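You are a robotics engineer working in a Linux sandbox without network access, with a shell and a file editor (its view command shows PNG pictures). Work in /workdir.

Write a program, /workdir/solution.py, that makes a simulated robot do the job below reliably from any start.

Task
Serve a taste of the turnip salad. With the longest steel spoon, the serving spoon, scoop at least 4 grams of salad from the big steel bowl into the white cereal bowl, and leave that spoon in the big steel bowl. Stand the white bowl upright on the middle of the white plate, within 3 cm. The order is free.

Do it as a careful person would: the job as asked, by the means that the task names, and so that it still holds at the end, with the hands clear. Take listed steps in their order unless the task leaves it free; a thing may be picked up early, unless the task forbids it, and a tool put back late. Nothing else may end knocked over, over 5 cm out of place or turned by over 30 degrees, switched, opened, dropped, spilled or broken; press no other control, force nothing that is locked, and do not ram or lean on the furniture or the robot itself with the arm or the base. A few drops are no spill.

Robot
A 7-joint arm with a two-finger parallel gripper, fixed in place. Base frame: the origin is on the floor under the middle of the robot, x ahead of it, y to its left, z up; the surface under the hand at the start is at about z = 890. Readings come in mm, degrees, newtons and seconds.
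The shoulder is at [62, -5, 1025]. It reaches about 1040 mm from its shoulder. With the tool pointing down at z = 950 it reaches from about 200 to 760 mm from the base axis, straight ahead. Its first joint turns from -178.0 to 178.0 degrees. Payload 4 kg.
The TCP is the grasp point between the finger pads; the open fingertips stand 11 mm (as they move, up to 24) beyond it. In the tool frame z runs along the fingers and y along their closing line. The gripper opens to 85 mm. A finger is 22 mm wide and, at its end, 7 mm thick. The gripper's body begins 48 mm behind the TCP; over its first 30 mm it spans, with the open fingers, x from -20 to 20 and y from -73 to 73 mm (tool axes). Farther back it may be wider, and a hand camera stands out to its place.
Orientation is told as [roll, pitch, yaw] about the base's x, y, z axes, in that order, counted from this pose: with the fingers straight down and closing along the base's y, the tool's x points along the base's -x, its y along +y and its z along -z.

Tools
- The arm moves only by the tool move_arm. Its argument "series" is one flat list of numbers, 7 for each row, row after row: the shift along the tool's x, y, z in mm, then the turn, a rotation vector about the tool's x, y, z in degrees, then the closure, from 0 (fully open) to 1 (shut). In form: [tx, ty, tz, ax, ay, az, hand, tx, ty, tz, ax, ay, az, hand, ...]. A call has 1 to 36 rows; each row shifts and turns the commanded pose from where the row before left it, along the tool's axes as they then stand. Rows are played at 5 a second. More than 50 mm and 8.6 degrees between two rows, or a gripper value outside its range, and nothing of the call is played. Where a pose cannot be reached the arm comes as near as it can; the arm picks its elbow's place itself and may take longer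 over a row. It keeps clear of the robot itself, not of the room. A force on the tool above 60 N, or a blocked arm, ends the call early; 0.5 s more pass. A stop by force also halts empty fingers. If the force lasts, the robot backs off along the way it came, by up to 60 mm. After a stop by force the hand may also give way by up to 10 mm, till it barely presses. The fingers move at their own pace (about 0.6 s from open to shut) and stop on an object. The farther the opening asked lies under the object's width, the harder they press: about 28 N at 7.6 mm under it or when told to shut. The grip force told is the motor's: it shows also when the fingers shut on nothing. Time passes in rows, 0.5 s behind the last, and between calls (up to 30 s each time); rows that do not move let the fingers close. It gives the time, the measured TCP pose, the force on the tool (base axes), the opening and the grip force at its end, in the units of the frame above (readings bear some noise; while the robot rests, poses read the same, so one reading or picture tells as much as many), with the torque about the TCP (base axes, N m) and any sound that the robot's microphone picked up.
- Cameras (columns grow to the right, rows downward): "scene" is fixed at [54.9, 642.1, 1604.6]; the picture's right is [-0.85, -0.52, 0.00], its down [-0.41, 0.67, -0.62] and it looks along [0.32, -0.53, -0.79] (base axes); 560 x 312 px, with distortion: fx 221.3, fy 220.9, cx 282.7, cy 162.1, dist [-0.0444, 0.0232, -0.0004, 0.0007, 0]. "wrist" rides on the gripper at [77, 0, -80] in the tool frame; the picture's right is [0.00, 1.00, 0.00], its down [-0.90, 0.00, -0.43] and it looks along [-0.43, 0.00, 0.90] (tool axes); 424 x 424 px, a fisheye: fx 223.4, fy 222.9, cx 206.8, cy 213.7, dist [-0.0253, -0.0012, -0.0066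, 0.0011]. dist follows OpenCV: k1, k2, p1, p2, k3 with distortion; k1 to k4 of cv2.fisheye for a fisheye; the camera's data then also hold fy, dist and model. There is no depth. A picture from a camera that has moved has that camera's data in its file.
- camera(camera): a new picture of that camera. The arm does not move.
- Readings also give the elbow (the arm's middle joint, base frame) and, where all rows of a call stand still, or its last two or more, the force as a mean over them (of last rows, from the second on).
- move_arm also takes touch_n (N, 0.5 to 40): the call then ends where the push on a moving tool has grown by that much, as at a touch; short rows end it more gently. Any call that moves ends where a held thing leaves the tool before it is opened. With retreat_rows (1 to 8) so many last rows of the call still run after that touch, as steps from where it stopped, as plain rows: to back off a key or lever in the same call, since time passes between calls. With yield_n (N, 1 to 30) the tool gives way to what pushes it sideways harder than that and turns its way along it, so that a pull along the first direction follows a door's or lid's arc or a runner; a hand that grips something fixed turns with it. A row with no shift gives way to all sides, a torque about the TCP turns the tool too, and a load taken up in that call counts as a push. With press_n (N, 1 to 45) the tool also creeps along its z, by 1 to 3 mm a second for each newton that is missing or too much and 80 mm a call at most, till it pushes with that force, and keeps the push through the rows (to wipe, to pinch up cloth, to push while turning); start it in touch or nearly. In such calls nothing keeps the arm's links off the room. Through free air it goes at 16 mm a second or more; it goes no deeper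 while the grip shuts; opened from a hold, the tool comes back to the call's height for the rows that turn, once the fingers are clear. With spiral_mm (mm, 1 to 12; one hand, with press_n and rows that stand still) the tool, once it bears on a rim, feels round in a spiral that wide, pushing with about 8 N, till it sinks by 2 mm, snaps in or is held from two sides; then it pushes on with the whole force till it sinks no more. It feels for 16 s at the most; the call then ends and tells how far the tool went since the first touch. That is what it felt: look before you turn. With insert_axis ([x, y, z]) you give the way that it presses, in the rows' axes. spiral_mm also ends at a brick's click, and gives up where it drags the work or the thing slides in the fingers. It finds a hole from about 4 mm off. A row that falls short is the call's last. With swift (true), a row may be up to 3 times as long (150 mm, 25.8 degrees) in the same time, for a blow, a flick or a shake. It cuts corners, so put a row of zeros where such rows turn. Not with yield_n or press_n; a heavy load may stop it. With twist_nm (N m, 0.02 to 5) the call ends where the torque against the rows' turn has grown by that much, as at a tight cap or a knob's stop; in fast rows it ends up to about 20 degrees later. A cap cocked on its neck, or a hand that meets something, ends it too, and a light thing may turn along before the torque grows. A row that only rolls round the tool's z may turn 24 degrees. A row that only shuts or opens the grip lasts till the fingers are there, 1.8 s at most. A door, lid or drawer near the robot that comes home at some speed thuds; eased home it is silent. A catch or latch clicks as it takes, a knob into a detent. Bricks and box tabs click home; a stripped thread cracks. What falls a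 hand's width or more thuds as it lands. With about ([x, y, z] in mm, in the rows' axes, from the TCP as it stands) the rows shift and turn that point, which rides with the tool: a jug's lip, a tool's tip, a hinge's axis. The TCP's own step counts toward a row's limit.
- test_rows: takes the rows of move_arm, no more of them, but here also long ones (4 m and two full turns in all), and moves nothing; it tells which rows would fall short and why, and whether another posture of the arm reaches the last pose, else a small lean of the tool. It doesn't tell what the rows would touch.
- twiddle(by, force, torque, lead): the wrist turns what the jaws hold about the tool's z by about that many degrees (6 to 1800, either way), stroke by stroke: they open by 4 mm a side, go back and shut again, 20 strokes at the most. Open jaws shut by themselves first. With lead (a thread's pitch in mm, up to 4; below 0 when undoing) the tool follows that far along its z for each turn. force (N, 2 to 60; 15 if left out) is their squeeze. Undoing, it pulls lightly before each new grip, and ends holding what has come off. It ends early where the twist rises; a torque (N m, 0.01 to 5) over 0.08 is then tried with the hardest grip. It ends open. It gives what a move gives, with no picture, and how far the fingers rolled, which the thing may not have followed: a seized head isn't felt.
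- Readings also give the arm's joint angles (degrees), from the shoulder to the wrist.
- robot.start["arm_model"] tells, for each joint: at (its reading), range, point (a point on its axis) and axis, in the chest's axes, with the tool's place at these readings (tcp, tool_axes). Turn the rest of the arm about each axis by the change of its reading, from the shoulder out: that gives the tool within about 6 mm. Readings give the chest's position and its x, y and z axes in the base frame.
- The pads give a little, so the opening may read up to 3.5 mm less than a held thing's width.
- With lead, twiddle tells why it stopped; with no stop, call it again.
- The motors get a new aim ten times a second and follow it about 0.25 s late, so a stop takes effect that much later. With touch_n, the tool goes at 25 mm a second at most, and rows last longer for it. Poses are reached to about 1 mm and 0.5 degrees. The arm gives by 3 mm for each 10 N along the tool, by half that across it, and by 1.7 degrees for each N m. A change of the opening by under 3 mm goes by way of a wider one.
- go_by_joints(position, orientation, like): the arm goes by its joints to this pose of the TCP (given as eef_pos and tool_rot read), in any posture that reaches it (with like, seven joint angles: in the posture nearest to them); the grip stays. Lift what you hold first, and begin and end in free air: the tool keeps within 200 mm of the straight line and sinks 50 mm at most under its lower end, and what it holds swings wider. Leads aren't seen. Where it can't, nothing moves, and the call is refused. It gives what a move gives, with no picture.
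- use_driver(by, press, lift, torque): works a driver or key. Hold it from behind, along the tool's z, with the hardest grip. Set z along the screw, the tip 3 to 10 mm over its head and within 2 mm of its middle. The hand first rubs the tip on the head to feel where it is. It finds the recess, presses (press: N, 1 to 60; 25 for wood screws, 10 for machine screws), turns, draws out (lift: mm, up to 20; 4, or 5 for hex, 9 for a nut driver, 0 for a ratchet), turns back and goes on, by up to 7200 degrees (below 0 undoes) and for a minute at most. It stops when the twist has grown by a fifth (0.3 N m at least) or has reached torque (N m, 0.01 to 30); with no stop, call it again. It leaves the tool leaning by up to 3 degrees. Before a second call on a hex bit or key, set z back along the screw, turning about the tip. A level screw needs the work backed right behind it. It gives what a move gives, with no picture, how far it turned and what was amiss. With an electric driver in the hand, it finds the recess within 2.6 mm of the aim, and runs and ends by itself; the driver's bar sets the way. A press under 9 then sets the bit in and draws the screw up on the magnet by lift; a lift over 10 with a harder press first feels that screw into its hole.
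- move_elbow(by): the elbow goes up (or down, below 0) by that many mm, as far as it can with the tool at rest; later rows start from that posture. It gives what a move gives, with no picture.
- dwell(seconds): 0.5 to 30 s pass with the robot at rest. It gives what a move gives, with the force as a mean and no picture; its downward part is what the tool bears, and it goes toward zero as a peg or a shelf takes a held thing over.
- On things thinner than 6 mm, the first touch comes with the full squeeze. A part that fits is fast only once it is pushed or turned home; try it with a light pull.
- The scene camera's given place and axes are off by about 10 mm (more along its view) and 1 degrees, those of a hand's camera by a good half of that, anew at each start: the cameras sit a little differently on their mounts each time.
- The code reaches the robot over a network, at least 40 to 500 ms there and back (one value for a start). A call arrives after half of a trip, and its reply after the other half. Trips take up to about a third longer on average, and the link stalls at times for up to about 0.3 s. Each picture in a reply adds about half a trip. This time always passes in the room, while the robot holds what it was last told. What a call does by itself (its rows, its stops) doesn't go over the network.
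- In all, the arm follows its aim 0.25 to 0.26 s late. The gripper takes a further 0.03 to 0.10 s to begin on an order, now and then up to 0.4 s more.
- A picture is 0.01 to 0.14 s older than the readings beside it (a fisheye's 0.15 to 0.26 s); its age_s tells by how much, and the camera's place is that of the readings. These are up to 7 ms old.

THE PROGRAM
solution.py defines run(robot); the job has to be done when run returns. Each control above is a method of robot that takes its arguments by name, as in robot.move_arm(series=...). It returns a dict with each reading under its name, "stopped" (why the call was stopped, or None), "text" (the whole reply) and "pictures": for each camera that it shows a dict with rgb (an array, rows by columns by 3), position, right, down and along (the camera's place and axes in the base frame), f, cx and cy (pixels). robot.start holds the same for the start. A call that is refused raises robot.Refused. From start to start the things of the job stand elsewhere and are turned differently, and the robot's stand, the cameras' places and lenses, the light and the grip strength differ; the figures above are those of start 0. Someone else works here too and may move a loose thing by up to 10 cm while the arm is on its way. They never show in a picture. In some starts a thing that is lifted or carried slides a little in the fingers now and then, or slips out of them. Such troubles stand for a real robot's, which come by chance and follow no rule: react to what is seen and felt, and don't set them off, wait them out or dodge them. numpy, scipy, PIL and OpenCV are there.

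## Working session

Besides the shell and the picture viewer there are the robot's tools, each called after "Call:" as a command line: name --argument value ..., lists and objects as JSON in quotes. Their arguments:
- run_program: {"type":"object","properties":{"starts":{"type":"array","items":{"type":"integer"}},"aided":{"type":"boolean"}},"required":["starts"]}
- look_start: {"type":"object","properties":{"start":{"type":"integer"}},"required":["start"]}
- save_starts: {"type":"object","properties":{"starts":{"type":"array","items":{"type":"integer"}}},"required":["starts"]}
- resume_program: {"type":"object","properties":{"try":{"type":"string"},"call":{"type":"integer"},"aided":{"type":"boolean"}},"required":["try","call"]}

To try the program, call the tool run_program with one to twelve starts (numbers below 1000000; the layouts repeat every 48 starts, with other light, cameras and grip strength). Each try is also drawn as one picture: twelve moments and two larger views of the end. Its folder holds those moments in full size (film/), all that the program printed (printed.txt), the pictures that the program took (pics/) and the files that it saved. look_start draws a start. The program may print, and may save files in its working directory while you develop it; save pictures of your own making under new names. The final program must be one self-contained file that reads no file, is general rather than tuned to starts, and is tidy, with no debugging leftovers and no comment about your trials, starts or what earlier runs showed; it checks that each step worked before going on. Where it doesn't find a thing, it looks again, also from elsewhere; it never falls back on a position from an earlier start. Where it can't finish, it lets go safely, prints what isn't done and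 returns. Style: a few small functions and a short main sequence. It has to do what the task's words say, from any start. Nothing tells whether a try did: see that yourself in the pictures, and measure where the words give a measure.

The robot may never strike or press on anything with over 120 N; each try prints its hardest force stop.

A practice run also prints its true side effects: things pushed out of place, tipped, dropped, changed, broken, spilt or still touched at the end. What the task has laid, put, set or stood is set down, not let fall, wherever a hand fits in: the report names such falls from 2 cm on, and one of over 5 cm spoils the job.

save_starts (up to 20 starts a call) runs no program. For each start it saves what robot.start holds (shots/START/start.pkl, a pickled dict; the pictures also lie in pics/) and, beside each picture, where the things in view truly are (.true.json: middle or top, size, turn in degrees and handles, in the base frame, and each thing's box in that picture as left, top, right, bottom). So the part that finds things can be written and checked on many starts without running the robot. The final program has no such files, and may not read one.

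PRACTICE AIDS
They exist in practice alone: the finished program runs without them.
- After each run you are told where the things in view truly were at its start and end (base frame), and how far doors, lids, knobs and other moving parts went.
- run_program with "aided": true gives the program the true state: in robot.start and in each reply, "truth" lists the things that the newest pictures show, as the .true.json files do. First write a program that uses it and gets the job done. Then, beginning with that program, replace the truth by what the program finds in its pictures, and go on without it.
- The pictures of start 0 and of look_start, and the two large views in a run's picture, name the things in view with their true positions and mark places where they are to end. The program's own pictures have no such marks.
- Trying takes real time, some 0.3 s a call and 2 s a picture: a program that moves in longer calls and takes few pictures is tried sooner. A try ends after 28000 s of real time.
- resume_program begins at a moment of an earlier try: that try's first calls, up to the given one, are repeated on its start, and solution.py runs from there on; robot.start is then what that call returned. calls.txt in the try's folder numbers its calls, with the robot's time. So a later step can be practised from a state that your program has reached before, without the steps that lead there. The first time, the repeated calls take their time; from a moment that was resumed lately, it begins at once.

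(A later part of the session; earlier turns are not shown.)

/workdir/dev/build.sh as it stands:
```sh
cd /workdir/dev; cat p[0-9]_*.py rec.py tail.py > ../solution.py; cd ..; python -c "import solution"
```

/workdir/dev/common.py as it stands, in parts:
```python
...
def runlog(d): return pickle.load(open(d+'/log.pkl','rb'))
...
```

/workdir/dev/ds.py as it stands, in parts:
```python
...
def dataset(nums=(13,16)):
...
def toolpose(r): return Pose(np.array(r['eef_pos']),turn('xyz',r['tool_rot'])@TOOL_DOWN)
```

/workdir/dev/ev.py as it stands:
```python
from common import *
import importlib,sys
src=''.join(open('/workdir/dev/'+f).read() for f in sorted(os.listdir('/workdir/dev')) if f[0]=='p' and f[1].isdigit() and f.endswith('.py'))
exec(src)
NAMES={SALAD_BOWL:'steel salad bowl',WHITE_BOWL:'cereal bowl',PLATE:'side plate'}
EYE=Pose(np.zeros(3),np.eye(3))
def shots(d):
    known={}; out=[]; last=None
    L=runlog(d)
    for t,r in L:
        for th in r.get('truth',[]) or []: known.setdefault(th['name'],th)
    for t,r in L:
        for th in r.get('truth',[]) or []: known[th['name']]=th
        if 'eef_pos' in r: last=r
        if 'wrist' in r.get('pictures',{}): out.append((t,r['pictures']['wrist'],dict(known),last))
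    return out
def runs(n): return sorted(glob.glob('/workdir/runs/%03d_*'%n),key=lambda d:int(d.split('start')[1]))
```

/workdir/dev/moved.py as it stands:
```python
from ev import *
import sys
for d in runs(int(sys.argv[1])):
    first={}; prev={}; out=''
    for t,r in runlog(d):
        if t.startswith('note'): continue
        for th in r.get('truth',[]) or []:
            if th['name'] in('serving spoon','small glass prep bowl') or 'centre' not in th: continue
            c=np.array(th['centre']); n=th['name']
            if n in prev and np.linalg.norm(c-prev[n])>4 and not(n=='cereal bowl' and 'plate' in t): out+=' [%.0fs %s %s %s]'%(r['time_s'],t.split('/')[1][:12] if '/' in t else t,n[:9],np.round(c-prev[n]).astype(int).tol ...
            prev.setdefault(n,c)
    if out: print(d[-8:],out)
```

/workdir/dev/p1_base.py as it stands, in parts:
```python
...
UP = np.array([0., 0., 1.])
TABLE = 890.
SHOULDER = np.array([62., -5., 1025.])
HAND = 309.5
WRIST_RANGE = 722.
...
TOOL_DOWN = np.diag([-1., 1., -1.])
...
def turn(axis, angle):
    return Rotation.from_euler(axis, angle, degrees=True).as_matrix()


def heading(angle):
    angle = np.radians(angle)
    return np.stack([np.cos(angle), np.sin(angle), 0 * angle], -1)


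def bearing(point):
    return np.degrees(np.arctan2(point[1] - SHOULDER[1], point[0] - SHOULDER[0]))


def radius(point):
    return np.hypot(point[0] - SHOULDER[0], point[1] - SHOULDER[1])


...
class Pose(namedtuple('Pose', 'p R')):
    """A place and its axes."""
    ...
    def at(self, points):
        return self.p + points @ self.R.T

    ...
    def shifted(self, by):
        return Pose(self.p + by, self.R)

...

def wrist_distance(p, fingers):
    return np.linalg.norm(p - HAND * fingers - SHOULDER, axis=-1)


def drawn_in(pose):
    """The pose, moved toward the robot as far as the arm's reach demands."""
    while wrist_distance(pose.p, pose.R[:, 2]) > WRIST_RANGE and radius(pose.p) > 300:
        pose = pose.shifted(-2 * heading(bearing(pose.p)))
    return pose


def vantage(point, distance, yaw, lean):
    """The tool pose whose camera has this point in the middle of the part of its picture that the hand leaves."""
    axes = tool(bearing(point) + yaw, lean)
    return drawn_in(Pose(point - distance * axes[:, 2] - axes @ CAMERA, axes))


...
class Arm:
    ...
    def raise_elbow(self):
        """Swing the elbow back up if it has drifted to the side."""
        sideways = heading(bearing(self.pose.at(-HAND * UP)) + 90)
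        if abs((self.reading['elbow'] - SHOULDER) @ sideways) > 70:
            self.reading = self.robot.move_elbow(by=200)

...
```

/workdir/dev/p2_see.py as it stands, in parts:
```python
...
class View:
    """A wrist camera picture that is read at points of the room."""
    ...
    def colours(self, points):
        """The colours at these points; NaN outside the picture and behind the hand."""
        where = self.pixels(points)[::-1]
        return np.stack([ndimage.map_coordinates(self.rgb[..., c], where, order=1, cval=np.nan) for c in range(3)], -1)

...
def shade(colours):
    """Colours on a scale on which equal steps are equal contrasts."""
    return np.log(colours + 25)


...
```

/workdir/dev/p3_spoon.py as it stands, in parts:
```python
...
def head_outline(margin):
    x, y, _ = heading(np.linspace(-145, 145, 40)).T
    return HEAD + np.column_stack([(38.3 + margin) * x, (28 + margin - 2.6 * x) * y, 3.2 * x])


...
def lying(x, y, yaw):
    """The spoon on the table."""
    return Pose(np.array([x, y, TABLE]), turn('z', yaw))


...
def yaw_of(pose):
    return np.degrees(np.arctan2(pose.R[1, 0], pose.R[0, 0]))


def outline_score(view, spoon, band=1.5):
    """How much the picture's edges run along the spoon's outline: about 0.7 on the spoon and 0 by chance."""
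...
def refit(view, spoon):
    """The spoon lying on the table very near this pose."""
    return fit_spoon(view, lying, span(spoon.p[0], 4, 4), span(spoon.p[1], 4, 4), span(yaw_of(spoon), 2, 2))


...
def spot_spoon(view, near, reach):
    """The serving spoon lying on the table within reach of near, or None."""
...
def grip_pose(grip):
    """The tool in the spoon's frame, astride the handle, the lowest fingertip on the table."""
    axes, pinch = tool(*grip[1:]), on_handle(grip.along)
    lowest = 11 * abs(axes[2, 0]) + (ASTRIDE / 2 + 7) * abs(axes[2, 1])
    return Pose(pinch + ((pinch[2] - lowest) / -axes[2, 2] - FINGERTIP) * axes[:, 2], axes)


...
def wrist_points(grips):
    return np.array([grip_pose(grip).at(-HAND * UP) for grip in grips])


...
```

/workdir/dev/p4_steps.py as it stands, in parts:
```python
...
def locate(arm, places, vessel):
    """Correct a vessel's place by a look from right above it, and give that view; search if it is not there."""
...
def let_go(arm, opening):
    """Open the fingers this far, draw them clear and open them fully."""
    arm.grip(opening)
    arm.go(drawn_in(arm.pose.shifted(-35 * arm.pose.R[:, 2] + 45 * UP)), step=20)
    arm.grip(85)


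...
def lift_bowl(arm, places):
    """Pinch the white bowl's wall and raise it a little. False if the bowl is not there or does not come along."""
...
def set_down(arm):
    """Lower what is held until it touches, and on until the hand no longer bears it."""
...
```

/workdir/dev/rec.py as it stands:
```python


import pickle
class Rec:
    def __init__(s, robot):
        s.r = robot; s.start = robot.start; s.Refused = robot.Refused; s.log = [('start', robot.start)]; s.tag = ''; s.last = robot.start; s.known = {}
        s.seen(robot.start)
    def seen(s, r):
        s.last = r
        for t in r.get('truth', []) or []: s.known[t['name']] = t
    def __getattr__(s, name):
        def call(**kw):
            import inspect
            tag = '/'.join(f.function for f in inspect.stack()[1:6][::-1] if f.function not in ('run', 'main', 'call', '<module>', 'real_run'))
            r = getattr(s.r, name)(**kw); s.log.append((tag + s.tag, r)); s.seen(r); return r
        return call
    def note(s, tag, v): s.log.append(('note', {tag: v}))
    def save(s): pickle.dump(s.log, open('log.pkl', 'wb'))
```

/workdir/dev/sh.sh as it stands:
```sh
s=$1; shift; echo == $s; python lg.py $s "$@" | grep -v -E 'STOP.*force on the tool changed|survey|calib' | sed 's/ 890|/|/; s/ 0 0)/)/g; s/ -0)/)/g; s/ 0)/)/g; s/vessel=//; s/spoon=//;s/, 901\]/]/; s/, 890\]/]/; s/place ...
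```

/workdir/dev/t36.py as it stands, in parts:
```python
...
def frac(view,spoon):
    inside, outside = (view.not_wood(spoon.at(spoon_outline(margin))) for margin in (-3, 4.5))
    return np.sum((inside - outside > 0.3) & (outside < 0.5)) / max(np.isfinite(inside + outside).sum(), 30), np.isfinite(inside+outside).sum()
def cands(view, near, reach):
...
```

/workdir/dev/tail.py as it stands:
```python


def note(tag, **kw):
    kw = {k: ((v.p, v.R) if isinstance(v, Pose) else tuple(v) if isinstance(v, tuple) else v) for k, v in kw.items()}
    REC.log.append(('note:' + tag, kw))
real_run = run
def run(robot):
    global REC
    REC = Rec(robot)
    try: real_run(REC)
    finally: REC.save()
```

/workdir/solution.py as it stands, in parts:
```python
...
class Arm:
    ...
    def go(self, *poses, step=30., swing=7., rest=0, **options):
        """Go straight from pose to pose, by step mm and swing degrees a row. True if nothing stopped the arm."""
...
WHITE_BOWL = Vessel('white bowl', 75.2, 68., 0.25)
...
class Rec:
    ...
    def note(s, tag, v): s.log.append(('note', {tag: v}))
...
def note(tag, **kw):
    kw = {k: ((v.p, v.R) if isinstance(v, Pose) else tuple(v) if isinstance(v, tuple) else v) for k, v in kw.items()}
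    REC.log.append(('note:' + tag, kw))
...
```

```bash
cd /workdir/dev; cat > t38.py <<'E'
from ev import *
import sys
for d in runs(int(sys.argv[1])):
    prev=None; shown=False
    for t,r in runlog(d):
        if t.startswith('note'): continue
        if 'raise_elbow' in t:
            if not shown: print(r['text'][:900]); shown=True
            def side(r):
                P=Pose(np.array(r['eef_pos']),turn('xyz',r['tool_rot'])@TOOL_DOWN)
                return round((r['elbow']-SHOULDER)@heading(bearing(P.at(-HAND*UP))+90)), round(r['elbow'][2])
            print(d[-3:],round(r['time_s']),round(r['time_s']-prev['time_s'],1),t.split('/')[-4:-2],side(prev),side(r),np.round(prev['joint angles']).astype(int).tolist(),np.round(r['joint angles']).astype(int).tolist())
        if 'eef_pos' in r: prev=r
E
python t38.py 17 | cut -c1-700
```

```text
time_s: 159.8
eef_pos: [278.6, 146.5, 1137.8]
tool_rot: [-0.3, 4.9, 104.9]
force: [-0.1, -0.6, 1.0]
moment: [-0.03, -0.01, -0.03]
opening: 85.2
gripper_force: 0.1
joint angles: [-72.8, -36.7, -54.8, 94.1, -26.3, 104.0, -59.5]
elbow: [-23.2, 241.7, 1359.4]
out of reach, approached as far as the arm can: row 1
chest position: [-0.1, -0.0, 1024.5]
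chest axes: [[1.0, 0.0, 0.0], [0.0, 1.0, 0.0], [0.0, 0.0, 1.0]]
150 160 1.6 ['spoon_in_bowl', 'look'] (265, 1294) (243, 1359) [-88, -50, -44, 94, -35, 116, -38] [-73, -37, -55, 94, -26, 104, -60]
150 192 3.5 ['serve', 'pour'] (200, 1194) (50, 1365) [-64, -65, -76, 65, -31, 113, -82] [-86, -36, -162, 66, 18, 105, -130]
150 211 1.0 ['hold_over_bowl', 'look'] (225, 1360) (217, 1369) [-81, -36, -62, 84, -18, 108, -74] [-80, -34, -64, 84, -16, 107, -77]
150 231 0.9 ['look_down_on', 'look'] (218, 1347) (218, 1347) [-57, -39, -65, 78, -39, 115, -20] [-57, -39, -65, 78, -39, 115, -20]
150 237 1.0 ['spoon_in_bowl', 'look'] (251, 1350) (243, 1358) [-75, -38, -54, 94, -28, 106, -57] [-73, -37, -55, 94, -26, 104, -60]
150 249 2.7 ['look_down_on', 'look'] (133, 1345) (28, 1390) [-82, -40, -112, 56, -41, 96, 26] [-106, -29, -171, 57, -5, 86, 6]
150 256 0.9 ['look_down_on', 'look'] (221, 1347) (219, 1344) [-57, -40, -64, 78, -40, 115, -20] [-57, -40, -64, 78, -40, 116, -20]
150 263 1.2 ['stand_on_plate', 'lift_bowl'] (221, 1319) (201, 1352) [-46, -45, -87, 88, -27, 88, 18] [-47, -39, -96, 88, -20, 85, 11]
150 283 2.6 ['stand_on_plate', 'carry_to_plate'] (141, 1354) (138, 1355) [-75, -38, -124, 80, -37, 59, 107] [-76, -38, -124, 80, -37, 59, 107]
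150 306 2.6 ['look_down_on', 'look'] (145, 1332) (49, 1390) [-80, -42, -105, 56, -47, 99, 29] [-100, -30, -159, 57, -12, 87, 10]
time_s: 217.6
eef_pos: [297.4, 121.6, 1137.8]
tool_rot: [-0.1, 4.8, 98.3]
force: [-0.3, -0.4, -0.6]
moment: [-0.01, 0.02, 0.0]
opening: 85.3
gripper_force: 0.2
joint angles: [-78.9, -35.4, -56.4, 93.6, -25.8, 103.2, -61.3]
elbow: [2.9, 242.2, 1364.0]
out of reach, approached as far as the arm can: row 1
chest position: [0.1, -0.2, 1024.7]
chest axes: [[1.0, 0.0, 0.0], [0.0, 1.0, 0.0], [0.0, 0.0, 1.0]]
170 218 2.0 ['spoon_in_bowl', 'look'] (265, 1293) (239, 1364) [-95, -50, -45, 94, -35, 116, -40] [-79, -35, -56, 94, -26, 103, -61]
170 250 2.2 ['serve', 'pour'] (258, 1220) (202, 1347) [-52, -62, -68, 91, -22, 99, -72] [-50, -40, -97, 91, -2, 92, -101]
170 270 2.1 ['hold_over_bowl', 'look'] (238, 1331) (181, 1404) [-95, -43, -55, 83, -24, 112, -63] [-81, -25, -72, 83, -10, 104, -89]
170 294 1.1 ['look_down_on', 'look'] (258, 1340) (258, 1340) [-53, -41, -45, 91, -32, 117, -9] [-53, -41, -45, 91, -31, 117, -9]
170 301 1.4 ['spoon_in_bowl', 'look'] (247, 1350) (233, 1365) [-82, -38, -55, 94, -28, 106, -57] [-78, -34, -58, 93, -25, 102, -63]
170 313 1.2 ['look_down_on', 'look'] (211, 1352) (211, 1352) [-66, -38, -80, 82, -44, 96, 43] [-66, -38, -80, 82, -44, 96, 43]
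170 319 1.2 ['look_down_on', 'look'] (252, 1343) (252, 1340) [-52, -40, -46, 91, -32, 116, -11] [-53, -40, -46, 90, -32, 116, -11]
170 327 1.6 ['stand_on_plate', 'lift_bowl'] (248, 1325) (227, 1360) [-39, -44, -74, 101, -24, 87, 19] [-37, -37, -80, 101, -18, 83, 10]
170 348 1.1 ['stand_on_plate', 'carry_to_plate'] (208, 1349) (210, 1347) [-56, -39, -97, 98, -40, 61, 89] [-56, -39, -97, 98, -40, 61, 89]
170 368 1.1 ['look_down_on', 'look'] (208, 1352) (208, 1352) [-66, -38, -80, 82, -44, 96, 43] [-66, -38, -80, 82, -44, 96, 43]
```

```bash
cd /workdir/dev; cat > t39.py <<'E'
from ev import *
import sys,glob
for s in sys.argv[1:]:
    d=sorted(glob.glob('/workdir/runs/*_start%s'%s))[-1]
    last=None
    for t,r in runlog(d):
        if t.startswith('note') or 'eef_pos' not in r: continue
        P=Pose(np.array(r['eef_pos']),turn('xyz',r['tool_rot'])@TOOL_DOWN); W=P.at(-HAND*UP)
        j=np.round(r['joint angles']).astype(int)
        if last is not None and np.abs(j-last).max()<12: continue
        last=j
        print(round(r['time_s']),'/'.join(w[:10] for w in t.split('/')[-4:-1]),j.tolist(),'side',round((r['elbow']-SHOULDER)@heading(bearing(W)+90)),'wb',round(bearing(W)),'wr',round(radius(W)),'wz',round(W[2]-1025))
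E
python t39.py 150 | head -48
```

```text
0  [47, 16, 0, 58, 0, 106, 133] side -1 wb 48 wr 419 wz 492
7 get_ready [52, -4, 4, 81, 0, 93, 1] side -2 wb 48 wr 280 wz 490
12 survey/look/travel [82, -4, 4, 81, 0, 93, 0] side -4 wb 78 wr 282 wz 489
18 survey/look/travel [56, -6, 39, 81, 4, 93, -3] side -25 wb 13 wr 283 wz 490
23 look_down_/look/travel [51, -14, 23, 84, 6, 108, -87] side -51 wb 18 wr 216 wz 510
27 look_down_/look/travel [71, 5, -1, 79, 0, 96, -70] side -1 wb 72 wr 353 wz 452
30 calibrate/look/travel [76, 8, 5, 91, -1, 80, -90] side 0 wb 73 wr 378 wz 362
38 calibrate/look/travel [53, 3, 3, 75, 0, 102, 56] side -1 wb 52 wr 335 wz 482
41 calibrate/look/travel [52, 10, 5, 90, -1, 80, 99] side 2 wb 49 wr 386 wz 362
50 look_down_/look/travel [38, -10, 13, 86, 2, 103, -55] side -21 wb 22 wr 239 wz 488
52 look_down_/look/travel [32, -12, 10, 84, 2, 108, -81] side -22 wb 18 wr 214 wz 509
58 find_spoon/look/travel [41, 28, -5, 54, 2, 78, -1] side -12 wb 44 wr 507 wz 419
69 slide_spoo/pinch_spoo/travel [22, 66, -32, 24, -6, 70, 82] side -40 wb 28 wr 693 wz 195
84 serve/fetch_spoo/slide_spoo [18, 51, -27, 70, -10, 27, 69] side -76 wb 32 wr 588 wz 128
92 find_spoon/look/travel [43, 27, 1, 55, -1, 78, 1] side 0 wb 43 wr 504 wz 421
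100 look_for_r/look/travel [0, 43, -25, 72, -19, 56, 77] side -64 wb 14 wr 561 wz 203
104 lift_spoon/pinch_spoo/travel [34, 50, -11, 48, -4, 51, 52] side -28 wb 39 wr 635 wz 228
120 serve/fetch_spoo/lift_spoon [36, 52, -11, 22, -3, 74, 49] side -17 wb 39 wr 635 wz 345
128 hold_over_/look/travel [-46, 6, -11, 80, -13, 102, 122] side -10 wb -36 wr 349 wz 441
134 serve/lay_in_bow [-45, -1, -10, 109, -35, 98, 127] side 0 wb -34 wr 288 wz 323
138 serve/lay_in_bow [-46, 8, -8, 118, -36, 90, 140] side -9 wb -39 wr 307 wz 233
156 spoon_in_b/look/travel [-88, -56, -36, 101, -36, 109, 2] side 266 wb 46 wr 246 wz 401
158 spoon_in_b/look/travel [-88, -50, -44, 94, -35, 116, -38] side 265 wb 40 wr 274 wz 421
160 spoon_in_b/look/travel [-73, -37, -55, 94, -26, 104, -60] side 243 wb 40 wr 273 wz 421
164 serve/take_from_ [-87, -30, -59, 112, -24, 84, -57] side 222 wb 11 wr 244 wz 330
172 serve/scoop [-82, -23, -55, 111, -36, 93, -59] side 168 wb 3 wr 237 wz 346
180 serve/scoop [-83, -55, -66, 105, -16, 87, -69] side 280 wb 47 wr 350 wz 284
189 serve/pour/travel [-64, -65, -76, 65, -31, 113, -82] side 200 wb 87 wr 554 wz 284
192 serve/pour/travel [-86, -36, -162, 66, 18, 105, -130] side 50 wb 87 wr 553 wz 285
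194 serve/pour [-81, -38, -150, 75, 9, 93, -127] side 79 wb 86 wr 540 wz 235
202 serve/pour [-103, -28, -105, 112, -64, 102, -40] side 170 wb 27 wr 347 wz 227
206 serve/pour [-64, -64, -78, 65, -29, 112, -84] side 196 wb 87 wr 553 wz 287
210 hold_over_/look/travel [-81, -36, -62, 84, -18, 108, -74] side 225 wb 40 wr 314 wz 448
213 serve/lay_in_bow [-78, -32, -59, 101, -13, 90, -69] side 229 wb 27 wr 267 wz 383
216 serve/lay_in_bow [-82, -30, -61, 113, -19, 80, -64] side 222 wb 19 wr 250 wz 324
230 look_down_/look/travel [-57, -39, -65, 78, -39, 115, -20] side 218 wb 72 wr 351 wz 453
236 spoon_in_b/look/travel [-75, -38, -54, 94, -28, 106, -57] side 251 wb 40 wr 275 wz 421
246 look_down_/look/travel [-82, -40, -112, 56, -41, 96, 26] side 133 wb 73 wr 523 wz 389
249 look_down_/look/travel [-106, -29, -171, 57, -5, 86, 6] side 28 wb 73 wr 521 wz 389
255 look_down_/look/travel [-57, -40, -64, 78, -40, 115, -20] side 221 wb 72 wr 349 wz 452
262 stand_on_p/lift_bowl/travel [-46, -45, -87, 88, -27, 88, 18] side 221 wb 89 wr 433 wz 311
264 stand_on_p/lift_bowl [-48, -41, -97, 95, -22, 76, 13] side 208 wb 87 wr 425 wz 262
280 stand_on_p/carry_to_p/travel [-73, -38, -121, 82, -36, 59, 102] side 149 wb 77 wr 493 wz 261
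303 look_down_/look/travel [-80, -42, -105, 56, -47, 99, 29] side 145 wb 73 wr 520 wz 389
306 look_down_/look/travel [-100, -30, -159, 57, -12, 87, 10] side 49 wb 73 wr 521 wz 388
```

```bash
cd /workdir/dev; python - <<'E'
import re
s=open('p1_base.py').read()
a=s.index('def wrist_distance'); b=s.index('def vantage')
s=s[:a]+'''def wrist(pose):
    return pose.at(-HAND * UP)


def in_reach(pose):
    """The tool pose, moved in or out until the wrist is neither too far from the shoulder nor close over it."""
    outward = heading(bearing(pose.p))
    while np.linalg.norm(wrist(pose) - SHOULDER) > WRIST_RANGE and radius(pose.p) > 300:
        pose = pose.shifted(-2 * outward)
    while radius(wrist(pose)) < 245:
        pose = pose.shifted(2 * outward)
    return pose


'''+s[b:]
s=s.replace('self.pose.at(-HAND * UP)','wrist(self.pose)')
open('p1_base.py','w').write(s)
for f in ('p1_base.py','p3_spoon.py','p4_steps.py'):
    s=open(f).read().replace('drawn_in','in_reach').replace('grip_pose(grip).at(-HAND * UP)','wrist(grip_pose(grip))'); open(f,'w').write(s)
E
grep -n "in_reach\|wrist(" p*.py | cut -c1-170; grep -n "drawn_in\|wrist_distance" *.py | cut -c1-100 | head
cat > weigh.py <<'E'


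ENOUGH = 3500
real_serve, real_carry = serve, carry_to_plate
def weigh(arm, tag):
    w = [-arm.robot.dwell(seconds=30.)['mean force'][2] for _ in range(4)]
    note('weight', tag_=tag, w=str(np.round(w, 3).tolist()), mean=1000 * np.mean(w) / 9.81)
def serve(arm, places):
    locate(arm, places, WHITE_BOWL)
    if lift_bowl(arm, places):
        weigh(arm, 'empty'); set_down(arm)
    let_go(arm, 42)
    locate(arm, places, WHITE_BOWL)
    real_serve(arm, places)
def carry_to_plate(arm, places):
    weigh(arm, 'full')
    return real_carry(arm, places)
E
sh build.sh; cat weigh.py >> ../solution.py; cd ..; python -c "import solution"
```

```text
p1_base.py:87:def wrist(pose):
p1_base.py:91:def in_reach(pose):
p1_base.py:94:    while np.linalg.norm(wrist(pose) - SHOULDER) > WRIST_RANGE and radius(pose.p) > 300:
p1_base.py:96:    while radius(wrist(pose)) < 245:
p1_base.py:104:    return in_reach(Pose(point - distance * axes[:, 2] - axes @ CAMERA, axes))
p1_base.py:149:        path = [in_reach(Pose(around(angle, distance, height), tool(angle + yaw, lean, roll)))
p1_base.py:157:        sideways = heading(bearing(wrist(self.pose)) + 90)
p3_spoon.py:171:    return np.array([wrist(grip_pose(grip)) for grip in grips])
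p4_steps.py:116:    arm.go(in_reach(arm.pose.shifted(-35 * arm.pose.R[:, 2] + 45 * UP)), step=20)
p4_steps.py:130:    arm.travel(in_reach(astride.shifted(75 * UP)))
p4_steps.py:174:            arm.go(*[in_reach(gripped.shifted(height * UP)) for height in (70, 130, 190)], step=18)
p4_steps.py:186:    arm.travel(in_reach(gripped.shifted(max(arm.pose.p[2] - gripped.p[2], 12) * UP)), step=18, swing=4)
sol_013.py:87:def wrist_distance(p, fingers):
sol_013.py:91:def drawn_in(pose):
sol_013.py:93:    while wrist_distance(pose.p, pose.R[:, 2]) > WRIST_RANGE and radius(pose.p) > 300:
sol_013.py:101:    return drawn_in(Pose(point - distance * axes[:, 2] - axes @ CAMERA, axes))
sol_013.py:146:        path = [drawn_in(Pose(around(angle, distance, height), tool(angle + yaw, lean
sol_013.py:616:    arm.go(drawn_in(arm.pose.shifted(-35 * arm.pose.R[:, 2] + 45 * UP)), step=20)
sol_013.py:630:    arm.travel(drawn_in(astride.shifted(75 * UP)))
sol_013.py:675:            arm.go(*[drawn_in(gripped.shifted(height * UP)) for height in (70, 130, 1
sol_013.py:687:    arm.travel(drawn_in(gripped.shifted(max(arm.pose.p[2] - gripped.p[2], 12) * UP)),
sol_013.py:877:    arm.go(drawn_in(arm.pose.shifted(-70 * arm.pose.R[:, 2])), step=15)
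```

```bash
cd /workdir/dev; python - <<'E'
s=open('p4_steps.py').read()
s=s.replace('''    arm.go(in_reach(arm.pose.shifted(-35 * arm.pose.R[:, 2] + 45 * UP)), step=20)
''','''    clear = arm.pose.shifted(-35 * arm.pose.R[:, 2] + 10 * UP)
    arm.go(clear, in_reach(clear.shifted(35 * UP)), step=20)
''')
open('p4_steps.py','w').write(s)
E
sh build.sh; cat weigh.py >> ../solution.py; cd ..; python -c "import solution"
```

```text
(no output)
```

Call:
run_program --starts '[184,157,189]' --aided true

```text
start 184: the program ran to its end; ended at 448 s after 134 calls; force stops 0; side effects: none; picture: runs/018_start184/film.png
truly, at the start (base frame, mm): serving spoon middle [554.0, -761.0, 901.0], turned -177.0 degrees; steel salad bowl middle [28.0, -368.0, 953.0], turned 0.0 degrees; cereal bowl middle [270.0, -320.0, 924.0], turned 0.0 degrees; side plate middle [595.0, -272.0, 900.0], turned -89.0 degrees; measuring tablespoon middle [213.0, -532.0, 900.0], turned -52.0 degrees; small glass prep bowl middle [420.0, -453.0, 913.0], turned 0.0 degrees; small glass prep bowl middle [311.0, -549.0, 913.0], turned 80.0 degrees
truly, at the end (base frame, mm): serving spoon middle [548.0, -806.0, 901.0], turned -167.0 degrees; steel salad bowl middle [28.0, -368.0, 953.0], turned 0.0 degrees; cereal bowl middle [597.0, -275.0, 930.0], turned 110.0 degrees; side plate middle [595.0, -272.0, 900.0], turned -89.0 degrees; small glass prep bowl middle [523.0, -464.0, 913.0], turned 40.0 degrees; small glass prep bowl middle [420.0, -453.0, 913.0], turned 0.0 degrees; small glass prep bowl middle [311.0, -549.0, 913.0], turned 80.0 degrees
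Serving the salad is not done: the serving spoon is not to be found.

start 157: the program ran to its end; ended at 327 s after 249 calls; force stops 0; side effects: none; picture: runs/018_start157/film.png
truly, at the start (base frame, mm): serving spoon middle [668.0, 580.0, 901.0], turned -80.0 degrees; steel salad bowl middle [368.0, 78.0, 953.0], turned 90.0 degrees; cereal bowl middle [271.0, 344.0, 924.0], turned -178.0 degrees; side plate middle [261.0, 677.0, 900.0], turned -83.0 degrees; small glass prep bowl middle [453.0, 470.0, 913.0], turned 90.0 degrees; measuring tablespoon middle [532.0, 263.0, 900.0], turned 38.0 degrees
truly, at the end (base frame, mm): serving spoon middle [354.0, 131.0, 992.0], turned -74.0 degrees; steel salad bowl middle [368.0, 78.0, 953.0], turned 90.0 degrees; cereal bowl middle [252.0, 291.0, 924.0], turned -176.0 degrees; side plate middle [261.0, 677.0, 900.0], turned -83.0 degrees; measuring tablespoon middle [532.0, 263.0, 900.0], turned 38.0 degrees; small glass prep bowl middle [549.0, 361.0, 913.0], turned 170.0 degrees; small glass prep bowl middle [453.0, 470.0, 913.0], turned 90.0 degrees; black spatula middle [628.0, 158.0, 896.0], turned 6.0 degrees; measuring teaspoon middle [659.0, 248.0, 897.0], turned 15.0 degrees
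Serving the salad is not done: the white bowl holds too little salad.
Standing the white bowl on the plate is not done: the plate is not to be found.

start 189: the program ran to its end; ended at 672 s after 215 calls; force stops 0; side effects: none; picture: runs/018_start189/film.png
truly, at the start (base frame, mm): serving spoon middle [763.0, 493.0, 901.0], turned 171.0 degrees; steel salad bowl middle [368.0, 28.0, 953.0], turned 90.0 degrees; cereal bowl middle [292.0, 268.0, 924.0], turned 159.0 degrees; side plate middle [290.0, 540.0, 900.0], turned 90.0 degrees; small glass prep bowl middle [453.0, 420.0, 913.0], turned 90.0 degrees
truly, at the end (base frame, mm): serving spoon middle [363.0, 79.0, 989.0], turned -84.0 degrees; steel salad bowl middle [368.0, 28.0, 953.0], turned 90.0 degrees; cereal bowl middle [290.0, 542.0, 930.0], turned -105.0 degrees; side plate middle [290.0, 540.0, 900.0], turned 90.0 degrees; small glass prep bowl middle [453.0, 420.0, 913.0], turned 90.0 degrees; small glass prep bowl middle [464.0, 523.0, 913.0], turned 130.0 degrees; small glass prep bowl middle [549.0, 311.0, 913.0], turned 170.0 degrees; measuring tablespoon middle [532.0, 213.0, 900.0], turned 38.0 degrees
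truly, parts that move: processor spindle turns from 0 (shut) to 360 (open) degrees: 0 at the start, 0 to 0 on the way, 0 at the end
```

```bash
cd /workdir/dev; sh sh.sh 184; sh sh.sh 157 | head -70; python moved.py 18
```

```text
== 184
17s p4 locate white bowl [274,-312] 0.85 true [270,-320]
41s p8 locate white bowl [269,-321] 0.86 true [270,-320]
48s p9 stands white bowl [269,-320] 0.32 op 42.3 true [270,-320]
51s p10 stands white bowl [268,-320] 0.15 op 42.3 true [270,-320]
55s p10 bowl up op 11.4 
177s p10 weight tag_=empty w=[3.28,3.24,3.28,3.24] mean=332.31 op 11.4 
183s p10 down load=2.17 z=946.10 op 11.4 
185s p10 down load=0.79 z=945.60 op 11.4 
188s p10 down load=-2.49 z=945.60 op 11.4 
196s p11 locate white bowl [268,-323] 0.87 true [269,-322]
200s p12 locate steel bowl [27,-368] 0.84 true [28,-368]
209s p14 spoon (552 -761|-177) true [554,-761] y-177 t0
212s p15 plan grip=(25.0,180,30,-30) (492 -671|153) 
221s p16 still (557 -782|-166) off=21.97 0.26 op 26.4 true [548,-806] y-167 t14
277s p26 locate plate [594,-272] 0.90 true [595,-272]
282s p27 locate white bowl [268,-323] 0.87 true [269,-322]
289s p28 stands white bowl [268,-322] 0.34 op 41.6 true [269,-322]
292s p29 stands white bowl [268,-322] 0.15 op 41.6 true [269,-322]
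296s p29 bowl up op 10.8 
418s p29 weight tag_=full w=[3.25,3.28,3.29,3.24] mean=332.82 op 10.8 
 431s STOP _plate/carry_to_plate/travel/raise_elbow None row 1 [541,-231,994]
432s p30 stands plate [594,-272] 0.33 op 10.8 true [595,-272]
437s p30 down load=1.96 z=953.90 op 10.8 
439s p30 down load=0.58 z=953.70 op 10.8 
448s p31 locate plate [595,-273] 0.86 true [595,-272]
448s p31 off off=5.43 0.75 
== 157
30s p6 locate white bowl [265,348] 0.83 true [271,344]
54s p10 locate white bowl [272,345] 0.87 true [271,344]
60s p11 stands white bowl [250,305] 0.05 op 42.1 true [252,291]
69s p12 locate white bowl [252,292] 0.86 true [252,291]
71s p13 locate white bowl [252,292] 0.87 true [252,291]
74s p14 locate steel bowl [368,78] 0.71 true [368,78]
83s p16 spoon (667 579|-81) true [668,580] y-80 t0
86s p17 plan grip=(25.0,180,50,-5) (637 579|-101) 
95s p18 still (667 579|-80) off=0.68 0.84 op 25.6 true [668,580] y-80 t0
100s p19 still (667 579|-81) off=0.75 0.86 op 25.6 true [668,580] y-80 t0
102s p19 gripped op 9.6 
106s p19 slid op 9.6 
117s p21 spoon (637 580|-101) true [638,580] y-101 t3
121s p22 roll (637 580|-101) roll=0.00 true [638,580] y-101 t3
121s p22 grip grip=(-10.0,180,35,-0.0) 
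129s p23 still (636 582|-102) off=2.76 0.77 op 25.9 true [638,580] y-101 t3
134s p24 still (635 581|-102) off=2.18 0.78 op 25.9 true [638,580] y-101 t3
136s p24 gripped op 11.6 
141s p24 up op 11.6 
148s p25 regauge (405 -55 1151|-74 -22) 0.39 op 11.6 true [404,-50,1160] y-74 t20
150s p26 stands steel bowl [368,78] 0.69 op 11.6 true [368,78]
160s p26 laid (353 136 984|-75 22) tip=64.20 op 11.6 true [354,133,995] y-74 t24
 173s STOP serve/spoon_in_bowl/look/travel/go  3: the arm would meet the robot's body; short by 4.0 mm and 4.0
 174s STOP ve/spoon_in_bowl/look/travel/raise_elbow None row 1 [320,208,1130]
175s p27 stands steel bowl [368,79] 0.70 true [368,78]
175s p27 resting (352 138 984|-75 24) 0.62 true [354,132,993] y-74 t25
 178s STOP serve/serve/take_from_bowl/go  1: the arm would meet the robot's body; short by 18.0 mm and 5.0 deg
 180s STOP serve/serve/take_from_bowl/go  1: the arm would meet the robot's body; short by 5.0 mm and 1.0 degr
182s p27 regripped op 0.2 
182s p27 SLIPPED op 0.2 
 184s STOP serve/serve/let_go/go  1: the arm would meet the robot's body; short by 10.0 mm and 0.0 degrees) [3
 186s STOP locate/look_down_on/look/travel/go  2: the arm would meet the robot's body; short by 18.0 mm and 4.
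 187s STOP ate/look_down_on/look/travel/raise_elbow None row 1 [301,224,1138]
188s p28 locate white bowl [253,293] 0.58 true [252,291]
188s p28 area area=0 
 189s STOP serve/spoon_in_bowl/look/travel/go  1: the arm would meet the robot's body; short by 1.0 mm and 3.0
 190s STOP ve/spoon_in_bowl/look/travel/raise_elbow None row 1 [302,224,1137]
191s p29 stands steel bowl [368,79] 0.67 true [368,78]
191s p29 resting (352 137 985|-75 24) 0.62 true [354,132,993] y-74 t26
 194s STOP serve/serve/take_from_bowl/go  2: the arm would meet the robot's body; short by 4.0 mm and 1.0 degr
 196s STOP serve/serve/take_from_bowl/go  1: the arm would meet the robot's body; short by 5.0 mm and 1.0 degr
198s p29 regripped op 0.2 
198s p29 SLIPPED op 0.2 
 200s STOP serve/serve/let_go/go  1: the arm would meet the robot's body; short by 6.0 mm and 0.0 degrees) [31
 203s STOP locate/look_down_on/look/travel/go  4: the arm would meet the robot's body; short by 17.0 mm and 4.
 204s STOP ate/look_down_on/look/travel/raise_elbow None row 1 [282,234,1134]
205s p30 locate white bowl [254,292] 0.64 true [252,291]
205s p30 area area=0 
 206s STOP serve/spoon_in_bowl/look/travel/go  1: the arm would meet the robot's body; short by 3.0 mm and 3.0
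 206s STOP ve/spoon_in_bowl/look/travel/raise_elbow None row 1 [284,233,1134]
207s p31 stands steel bowl [367,78] 0.47 true [368,78]
207s p31 resting (351 138 985|-75 24) 0.63 true [354,132,993] y-74 t26
 211s STOP serve/serve/take_from_bowl/go  1: the arm would meet the robot's body; short by 25.0 mm and 6.0 deg
 217s STOP serve/serve/take_from_bowl/go  18: the arm would meet the robot's body; short by 4.0 mm and 1.0 deg
218s p31 regripped op 0.0 
218s p31 SLIPPED op 0.0 
 221s STOP serve/serve/let_go/go  1: the arm would meet the robot's body; short by 9.0 mm and 0.0 degrees) [31
 224s STOP locate/look_down_on/look/travel/go  7: the arm would meet the robot's body; short by 12.0 mm and 3.
 225s STOP ate/look_down_on/look/travel/raise_elbow None row 1 [244,258,1130]
226s p32 locate white bowl [253,293] 0.77 true [252,291]
226s p32 area area=0 
 227s STOP serve/spoon_in_bowl/look/travel/go  1: the arm would meet the robot's body; short by 4.0 mm and 2.0
 228s STOP ve/spoon_in_bowl/look/travel/raise_elbow None row 1 [247,256,1130]
229s p33 stands steel bowl [367,78] 0.26 true [368,78]
229s p33 resting (353 133 979|-75 27) 0.55 true [354,132,993] y-74 t26
 233s STOP serve/serve/take_from_bowl/go  5: the arm would meet the robot's body; short by 24.0 mm and 6.0 deg
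 235s STOP serve/serve/take_from_bowl/go  1: the arm would meet the robot's body; short by 4.0 mm and 1.0 degr
237s p33 regripped op 0.1 
237s p33 SLIPPED op 0.1 
start157  [59s lift_bowl cereal bo [-19, -53, 0]]
start184  [55s lift_bowl cereal bo [-2, -4, 45]] [181s set_down cereal bo [1, 2, -45]] [447s look_down_on cereal bo [328, 47, 6]]
start189  [63s lift_bowl cereal bo [4, -2, 0]] [65s lift_bowl cereal bo [0, 0, 46]] [192s set_down cereal bo [-1, 1, -46]] [671s look_down_on cereal bo [-5, 275, 6]]
```

View /workdir/runs/018_start184/film.png

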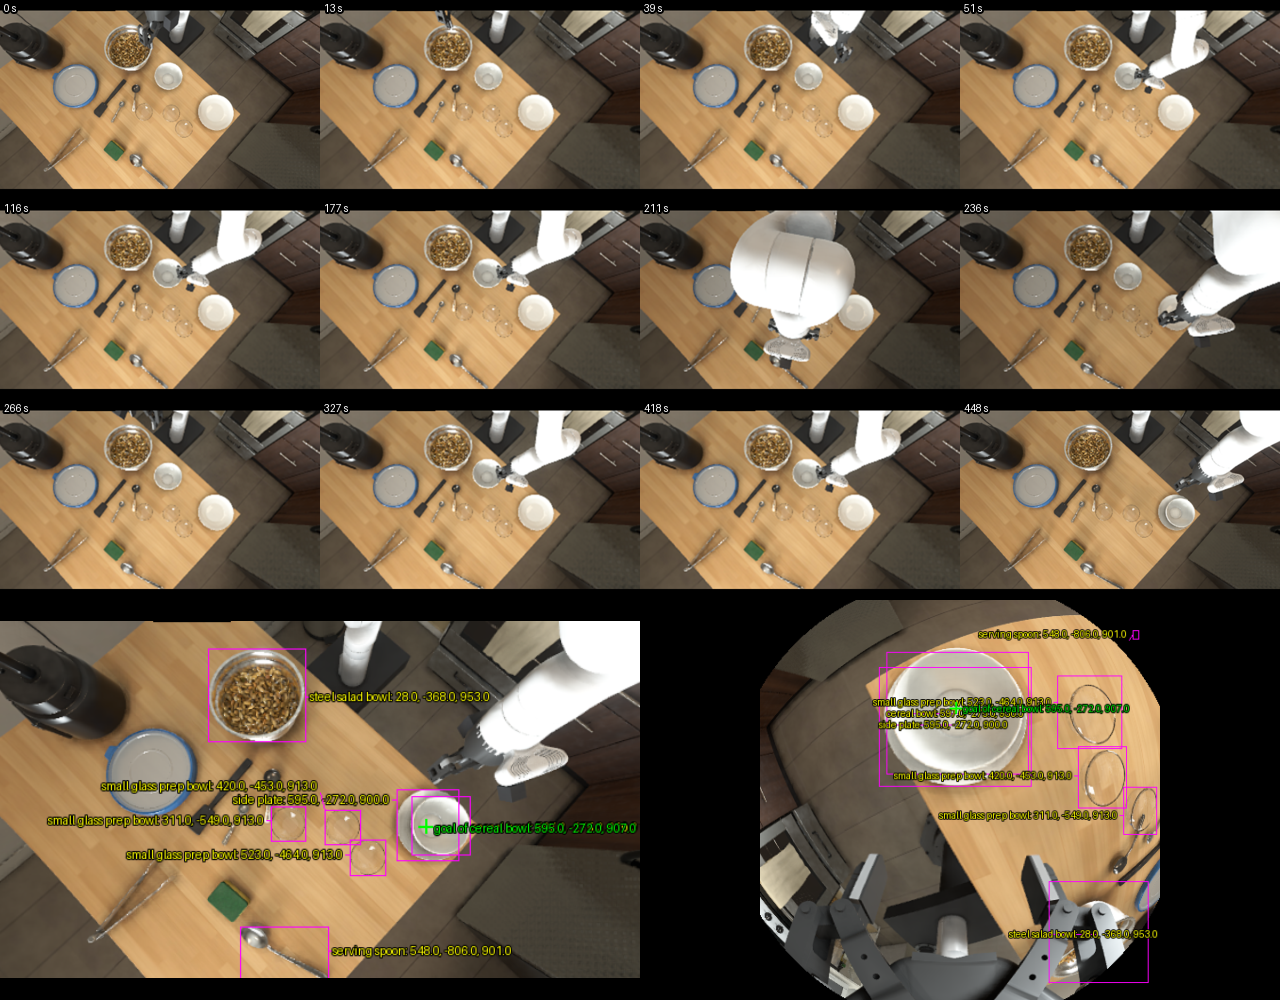

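```bash
cd /workdir/dev; cat > mont.py <<'E'
import sys,glob,numpy as np
from PIL import Image, ImageDraw
from ev import *
s=sys.argv[1]; d=sorted(glob.glob('/workdir/runs/*_start%s'%s))[-1]
pics=[(t,r) for t,r in runlog(d) if not t.startswith('note') and t!='start' and 'wrist' in r.get('pictures',{})]
ids=[int(a) for a in sys.argv[2:]]
W=min(len(ids),3); H=(len(ids)+W-1)//W
im=Image.new('RGB',(424*W,424*H))
for k,i in enumerate(ids):
    p=Image.fromarray(pics[i-1][1]['pictures']['wrist']['rgb']); ImageDraw.Draw(p).text((3,3),'p%d %.0fs'%(i,pics[i-1][1].get('time_s',0)),fill='yellow'); im.paste(p,(424*(k%W),424*(k//W)))
im.save('out/a.png')
E
python mont.py 184 15 16 17; python t39.py 157 | sed -n 12,34p; sh sh.sh 189 | grep -E 'weight|area|STOP|poured|SLIP'
```

```text
68 look_down_/look/travel [81, 8, 15, 76, -2, 97, -68] side 11 wb 69 wr 376 wz 453
74 look_down_/look/travel [62, -3, 30, 76, 2, 107, -75] side -13 wb 31 wr 286 wz 511
79 find_spoon/look/travel [58, 27, 18, 55, -11, 79, 6] side 28 wb 49 wr 505 wz 422
82 find_spoon/look/travel [50, 41, 18, 46, -14, 74, 7] side 32 wb 44 wr 591 wz 336
85 slide_spoo/look/travel [52, 28, 18, 51, -10, 84, 6] side 27 wb 44 wr 503 wz 439
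90 slide_spoo/pinch_spoo/travel [24, 67, -12, 24, -37, 72, 81] side -20 wb 27 wr 701 wz 164
106 serve/fetch_spoo/slide_spoo [24, 54, -17, 68, -45, 29, 87] side -48 wb 33 wr 605 wz 93
114 find_spoon/look/travel [55, 32, 24, 47, -15, 82, 8] side 33 wb 46 wr 534 wz 419
116 find_spoon/look/travel [55, 37, 22, 55, -16, 70, 9] side 38 wb 46 wr 566 wz 335
121 look_for_r/look/travel [18, 36, -2, 80, -38, 51, 81] side -4 wb 20 wr 529 wz 200
124 lift_spoon/pinch_spoo/travel [38, 60, 4, 28, -29, 67, 48] side 4 wb 37 wr 681 wz 218
147 hold_over_/look/travel [-13, 9, 7, 74, -14, 105, 123] side 2 wb -17 wr 378 wz 449
152 serve/serve/lay_in_bow [-14, 11, 3, 102, -43, 98, 128] side 1 wb -15 wr 368 wz 289
155 serve/serve/lay_in_bow [-16, 20, 5, 110, -46, 94, 142] side 5 wb -19 wr 383 wz 192
172 spoon_in_b/look/travel [-54, -14, -85, 92, 0, 82, -64] side 110 wb 52 wr 316 wz 401
194 serve/serve/take_from_ [-63, -12, -90, 93, -4, 84, -76] side 100 wb 46 wr 321 wz 392
224 look_down_/look/travel [-49, -13, -85, 90, -11, 90, -61] side 106 wb 58 wr 318 wz 414
233 serve/serve/take_from_ [-66, -12, -85, 99, -10, 81, -73] side 99 wb 37 wr 307 wz 365
188s p11 weight tag_=empty w=[3.23,3.23,3.32,3.27] mean=332.57 op 11.9 
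 228s STOP on/look_for_roll/look/travel/raise_elbow None row 1 [531,530,975]
 318s STOP serve/serve/pour/travel/raise_elbow None row 1 [240,317,1068]
326s p22 poured op 8.2 
353s p24 area area=141 
392s p26 poured op 9.2 
420s p28 area area=3326 
459s p30 poured op 9.3 
487s p32 area area=4476 
643s p37 weight tag_=full w=[3.54,3.59,3.62,3.59] mean=365.44 op 12.0 
 653s STOP _plate/carry_to_plate/travel/raise_elbow None row 1 [247,483,993]
```

View /workdir/dev/out/a.png

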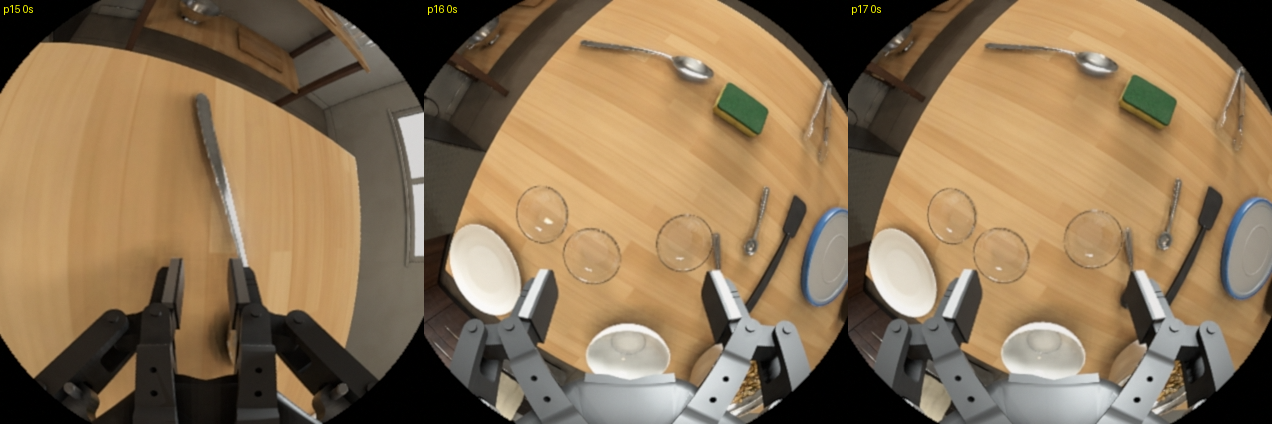

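```bash
cd /workdir/dev; cat > t40.py <<'E'
exec(open('t36.py').read().split('T_=[]')[0])
for x in dataset((18,)):
    if x['kind']!='find_spoon' or x['s']!='184' or x['n'] not in (3,4,5,6): continue
    v=View(x['pic'],x['mount'],85); tp=toolpose(x['last']); near=v.pose.p+tp.R[:,2]*(v.pose.p[2]-TABLE)/-tp.R[2,2]
    th=x['known']['serving spoon']; c=np.array(th['centre']); print(x['n'],near.round(),c,th['yaw'],v.pose.p.round(), spot_spoon(v,near,230))
    for f in cands(v,near,230)[:2]+[refit(v,lying(c[0],c[1],th['yaw']))]:
        sh=np.std(np.nan_to_num(shade(v.colours(f.at(head_outline(-12)))[:, 2]), nan=5))
        print('   ',f.p.round(),round(yaw_of(f)),round(float(frac(v,f)[0]),2),round(float(outline_score(v,f)),2),round(float(sh),2),int(frac(v,f)[1]))
E
python t40.py | cut -c1-150; python - <<'E'
from PIL import Image
im=Image.open('/workdir/runs/018_start157/film.png'); im.crop((0,200,1280,1000)).save('/workdir/dev/out/a.png')
E
```

```text
3 [ 498. -679.  890.] [ 548. -806.  901.] -167.0 [ 423. -568. 1260.] None
    [ 545. -806.  890.] -166 0.71 0.43 0.3 91
    [ 545. -806.  890.] -166 0.71 0.43 0.3 91
    [ 545. -806.  890.] -166 0.71 0.43 0.3 91
4 [ 467. -694.  890.] [ 548. -806.  901.] -167.0 [ 398. -580. 1260.] None
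    [ 545. -807.  890.] -166 0.73 0.42 0.31 91
    [ 367. -854.  890.] 15 0.11 0.28 0.3 91
    [ 545. -807.  890.] -166 0.73 0.42 0.31 91
5 [ 694. -494.  890.] [ 548. -806.  901.] -167.0 [ 588. -414. 1260.] None
    [ 541. -798.  890.] -162 0.19 0.28 0.27 91
    [ 532. -817.  890.] -162 0.16 0.22 0.18 91
    [ 544. -806.  890.] -167 0.49 0.33 0.28 91
6 [ 176. -795.  890.] [ 548. -806.  901.] -167.0 [ 155. -664. 1257.] None
    [ 106. -626.  890.] -84 0.63 0.47 0.03 91
    [ 106. -626.  890.] -84 0.7 0.47 0.03 91
    [ 545. -809.  890.] -166 0.64 0.31 0.33 91
```

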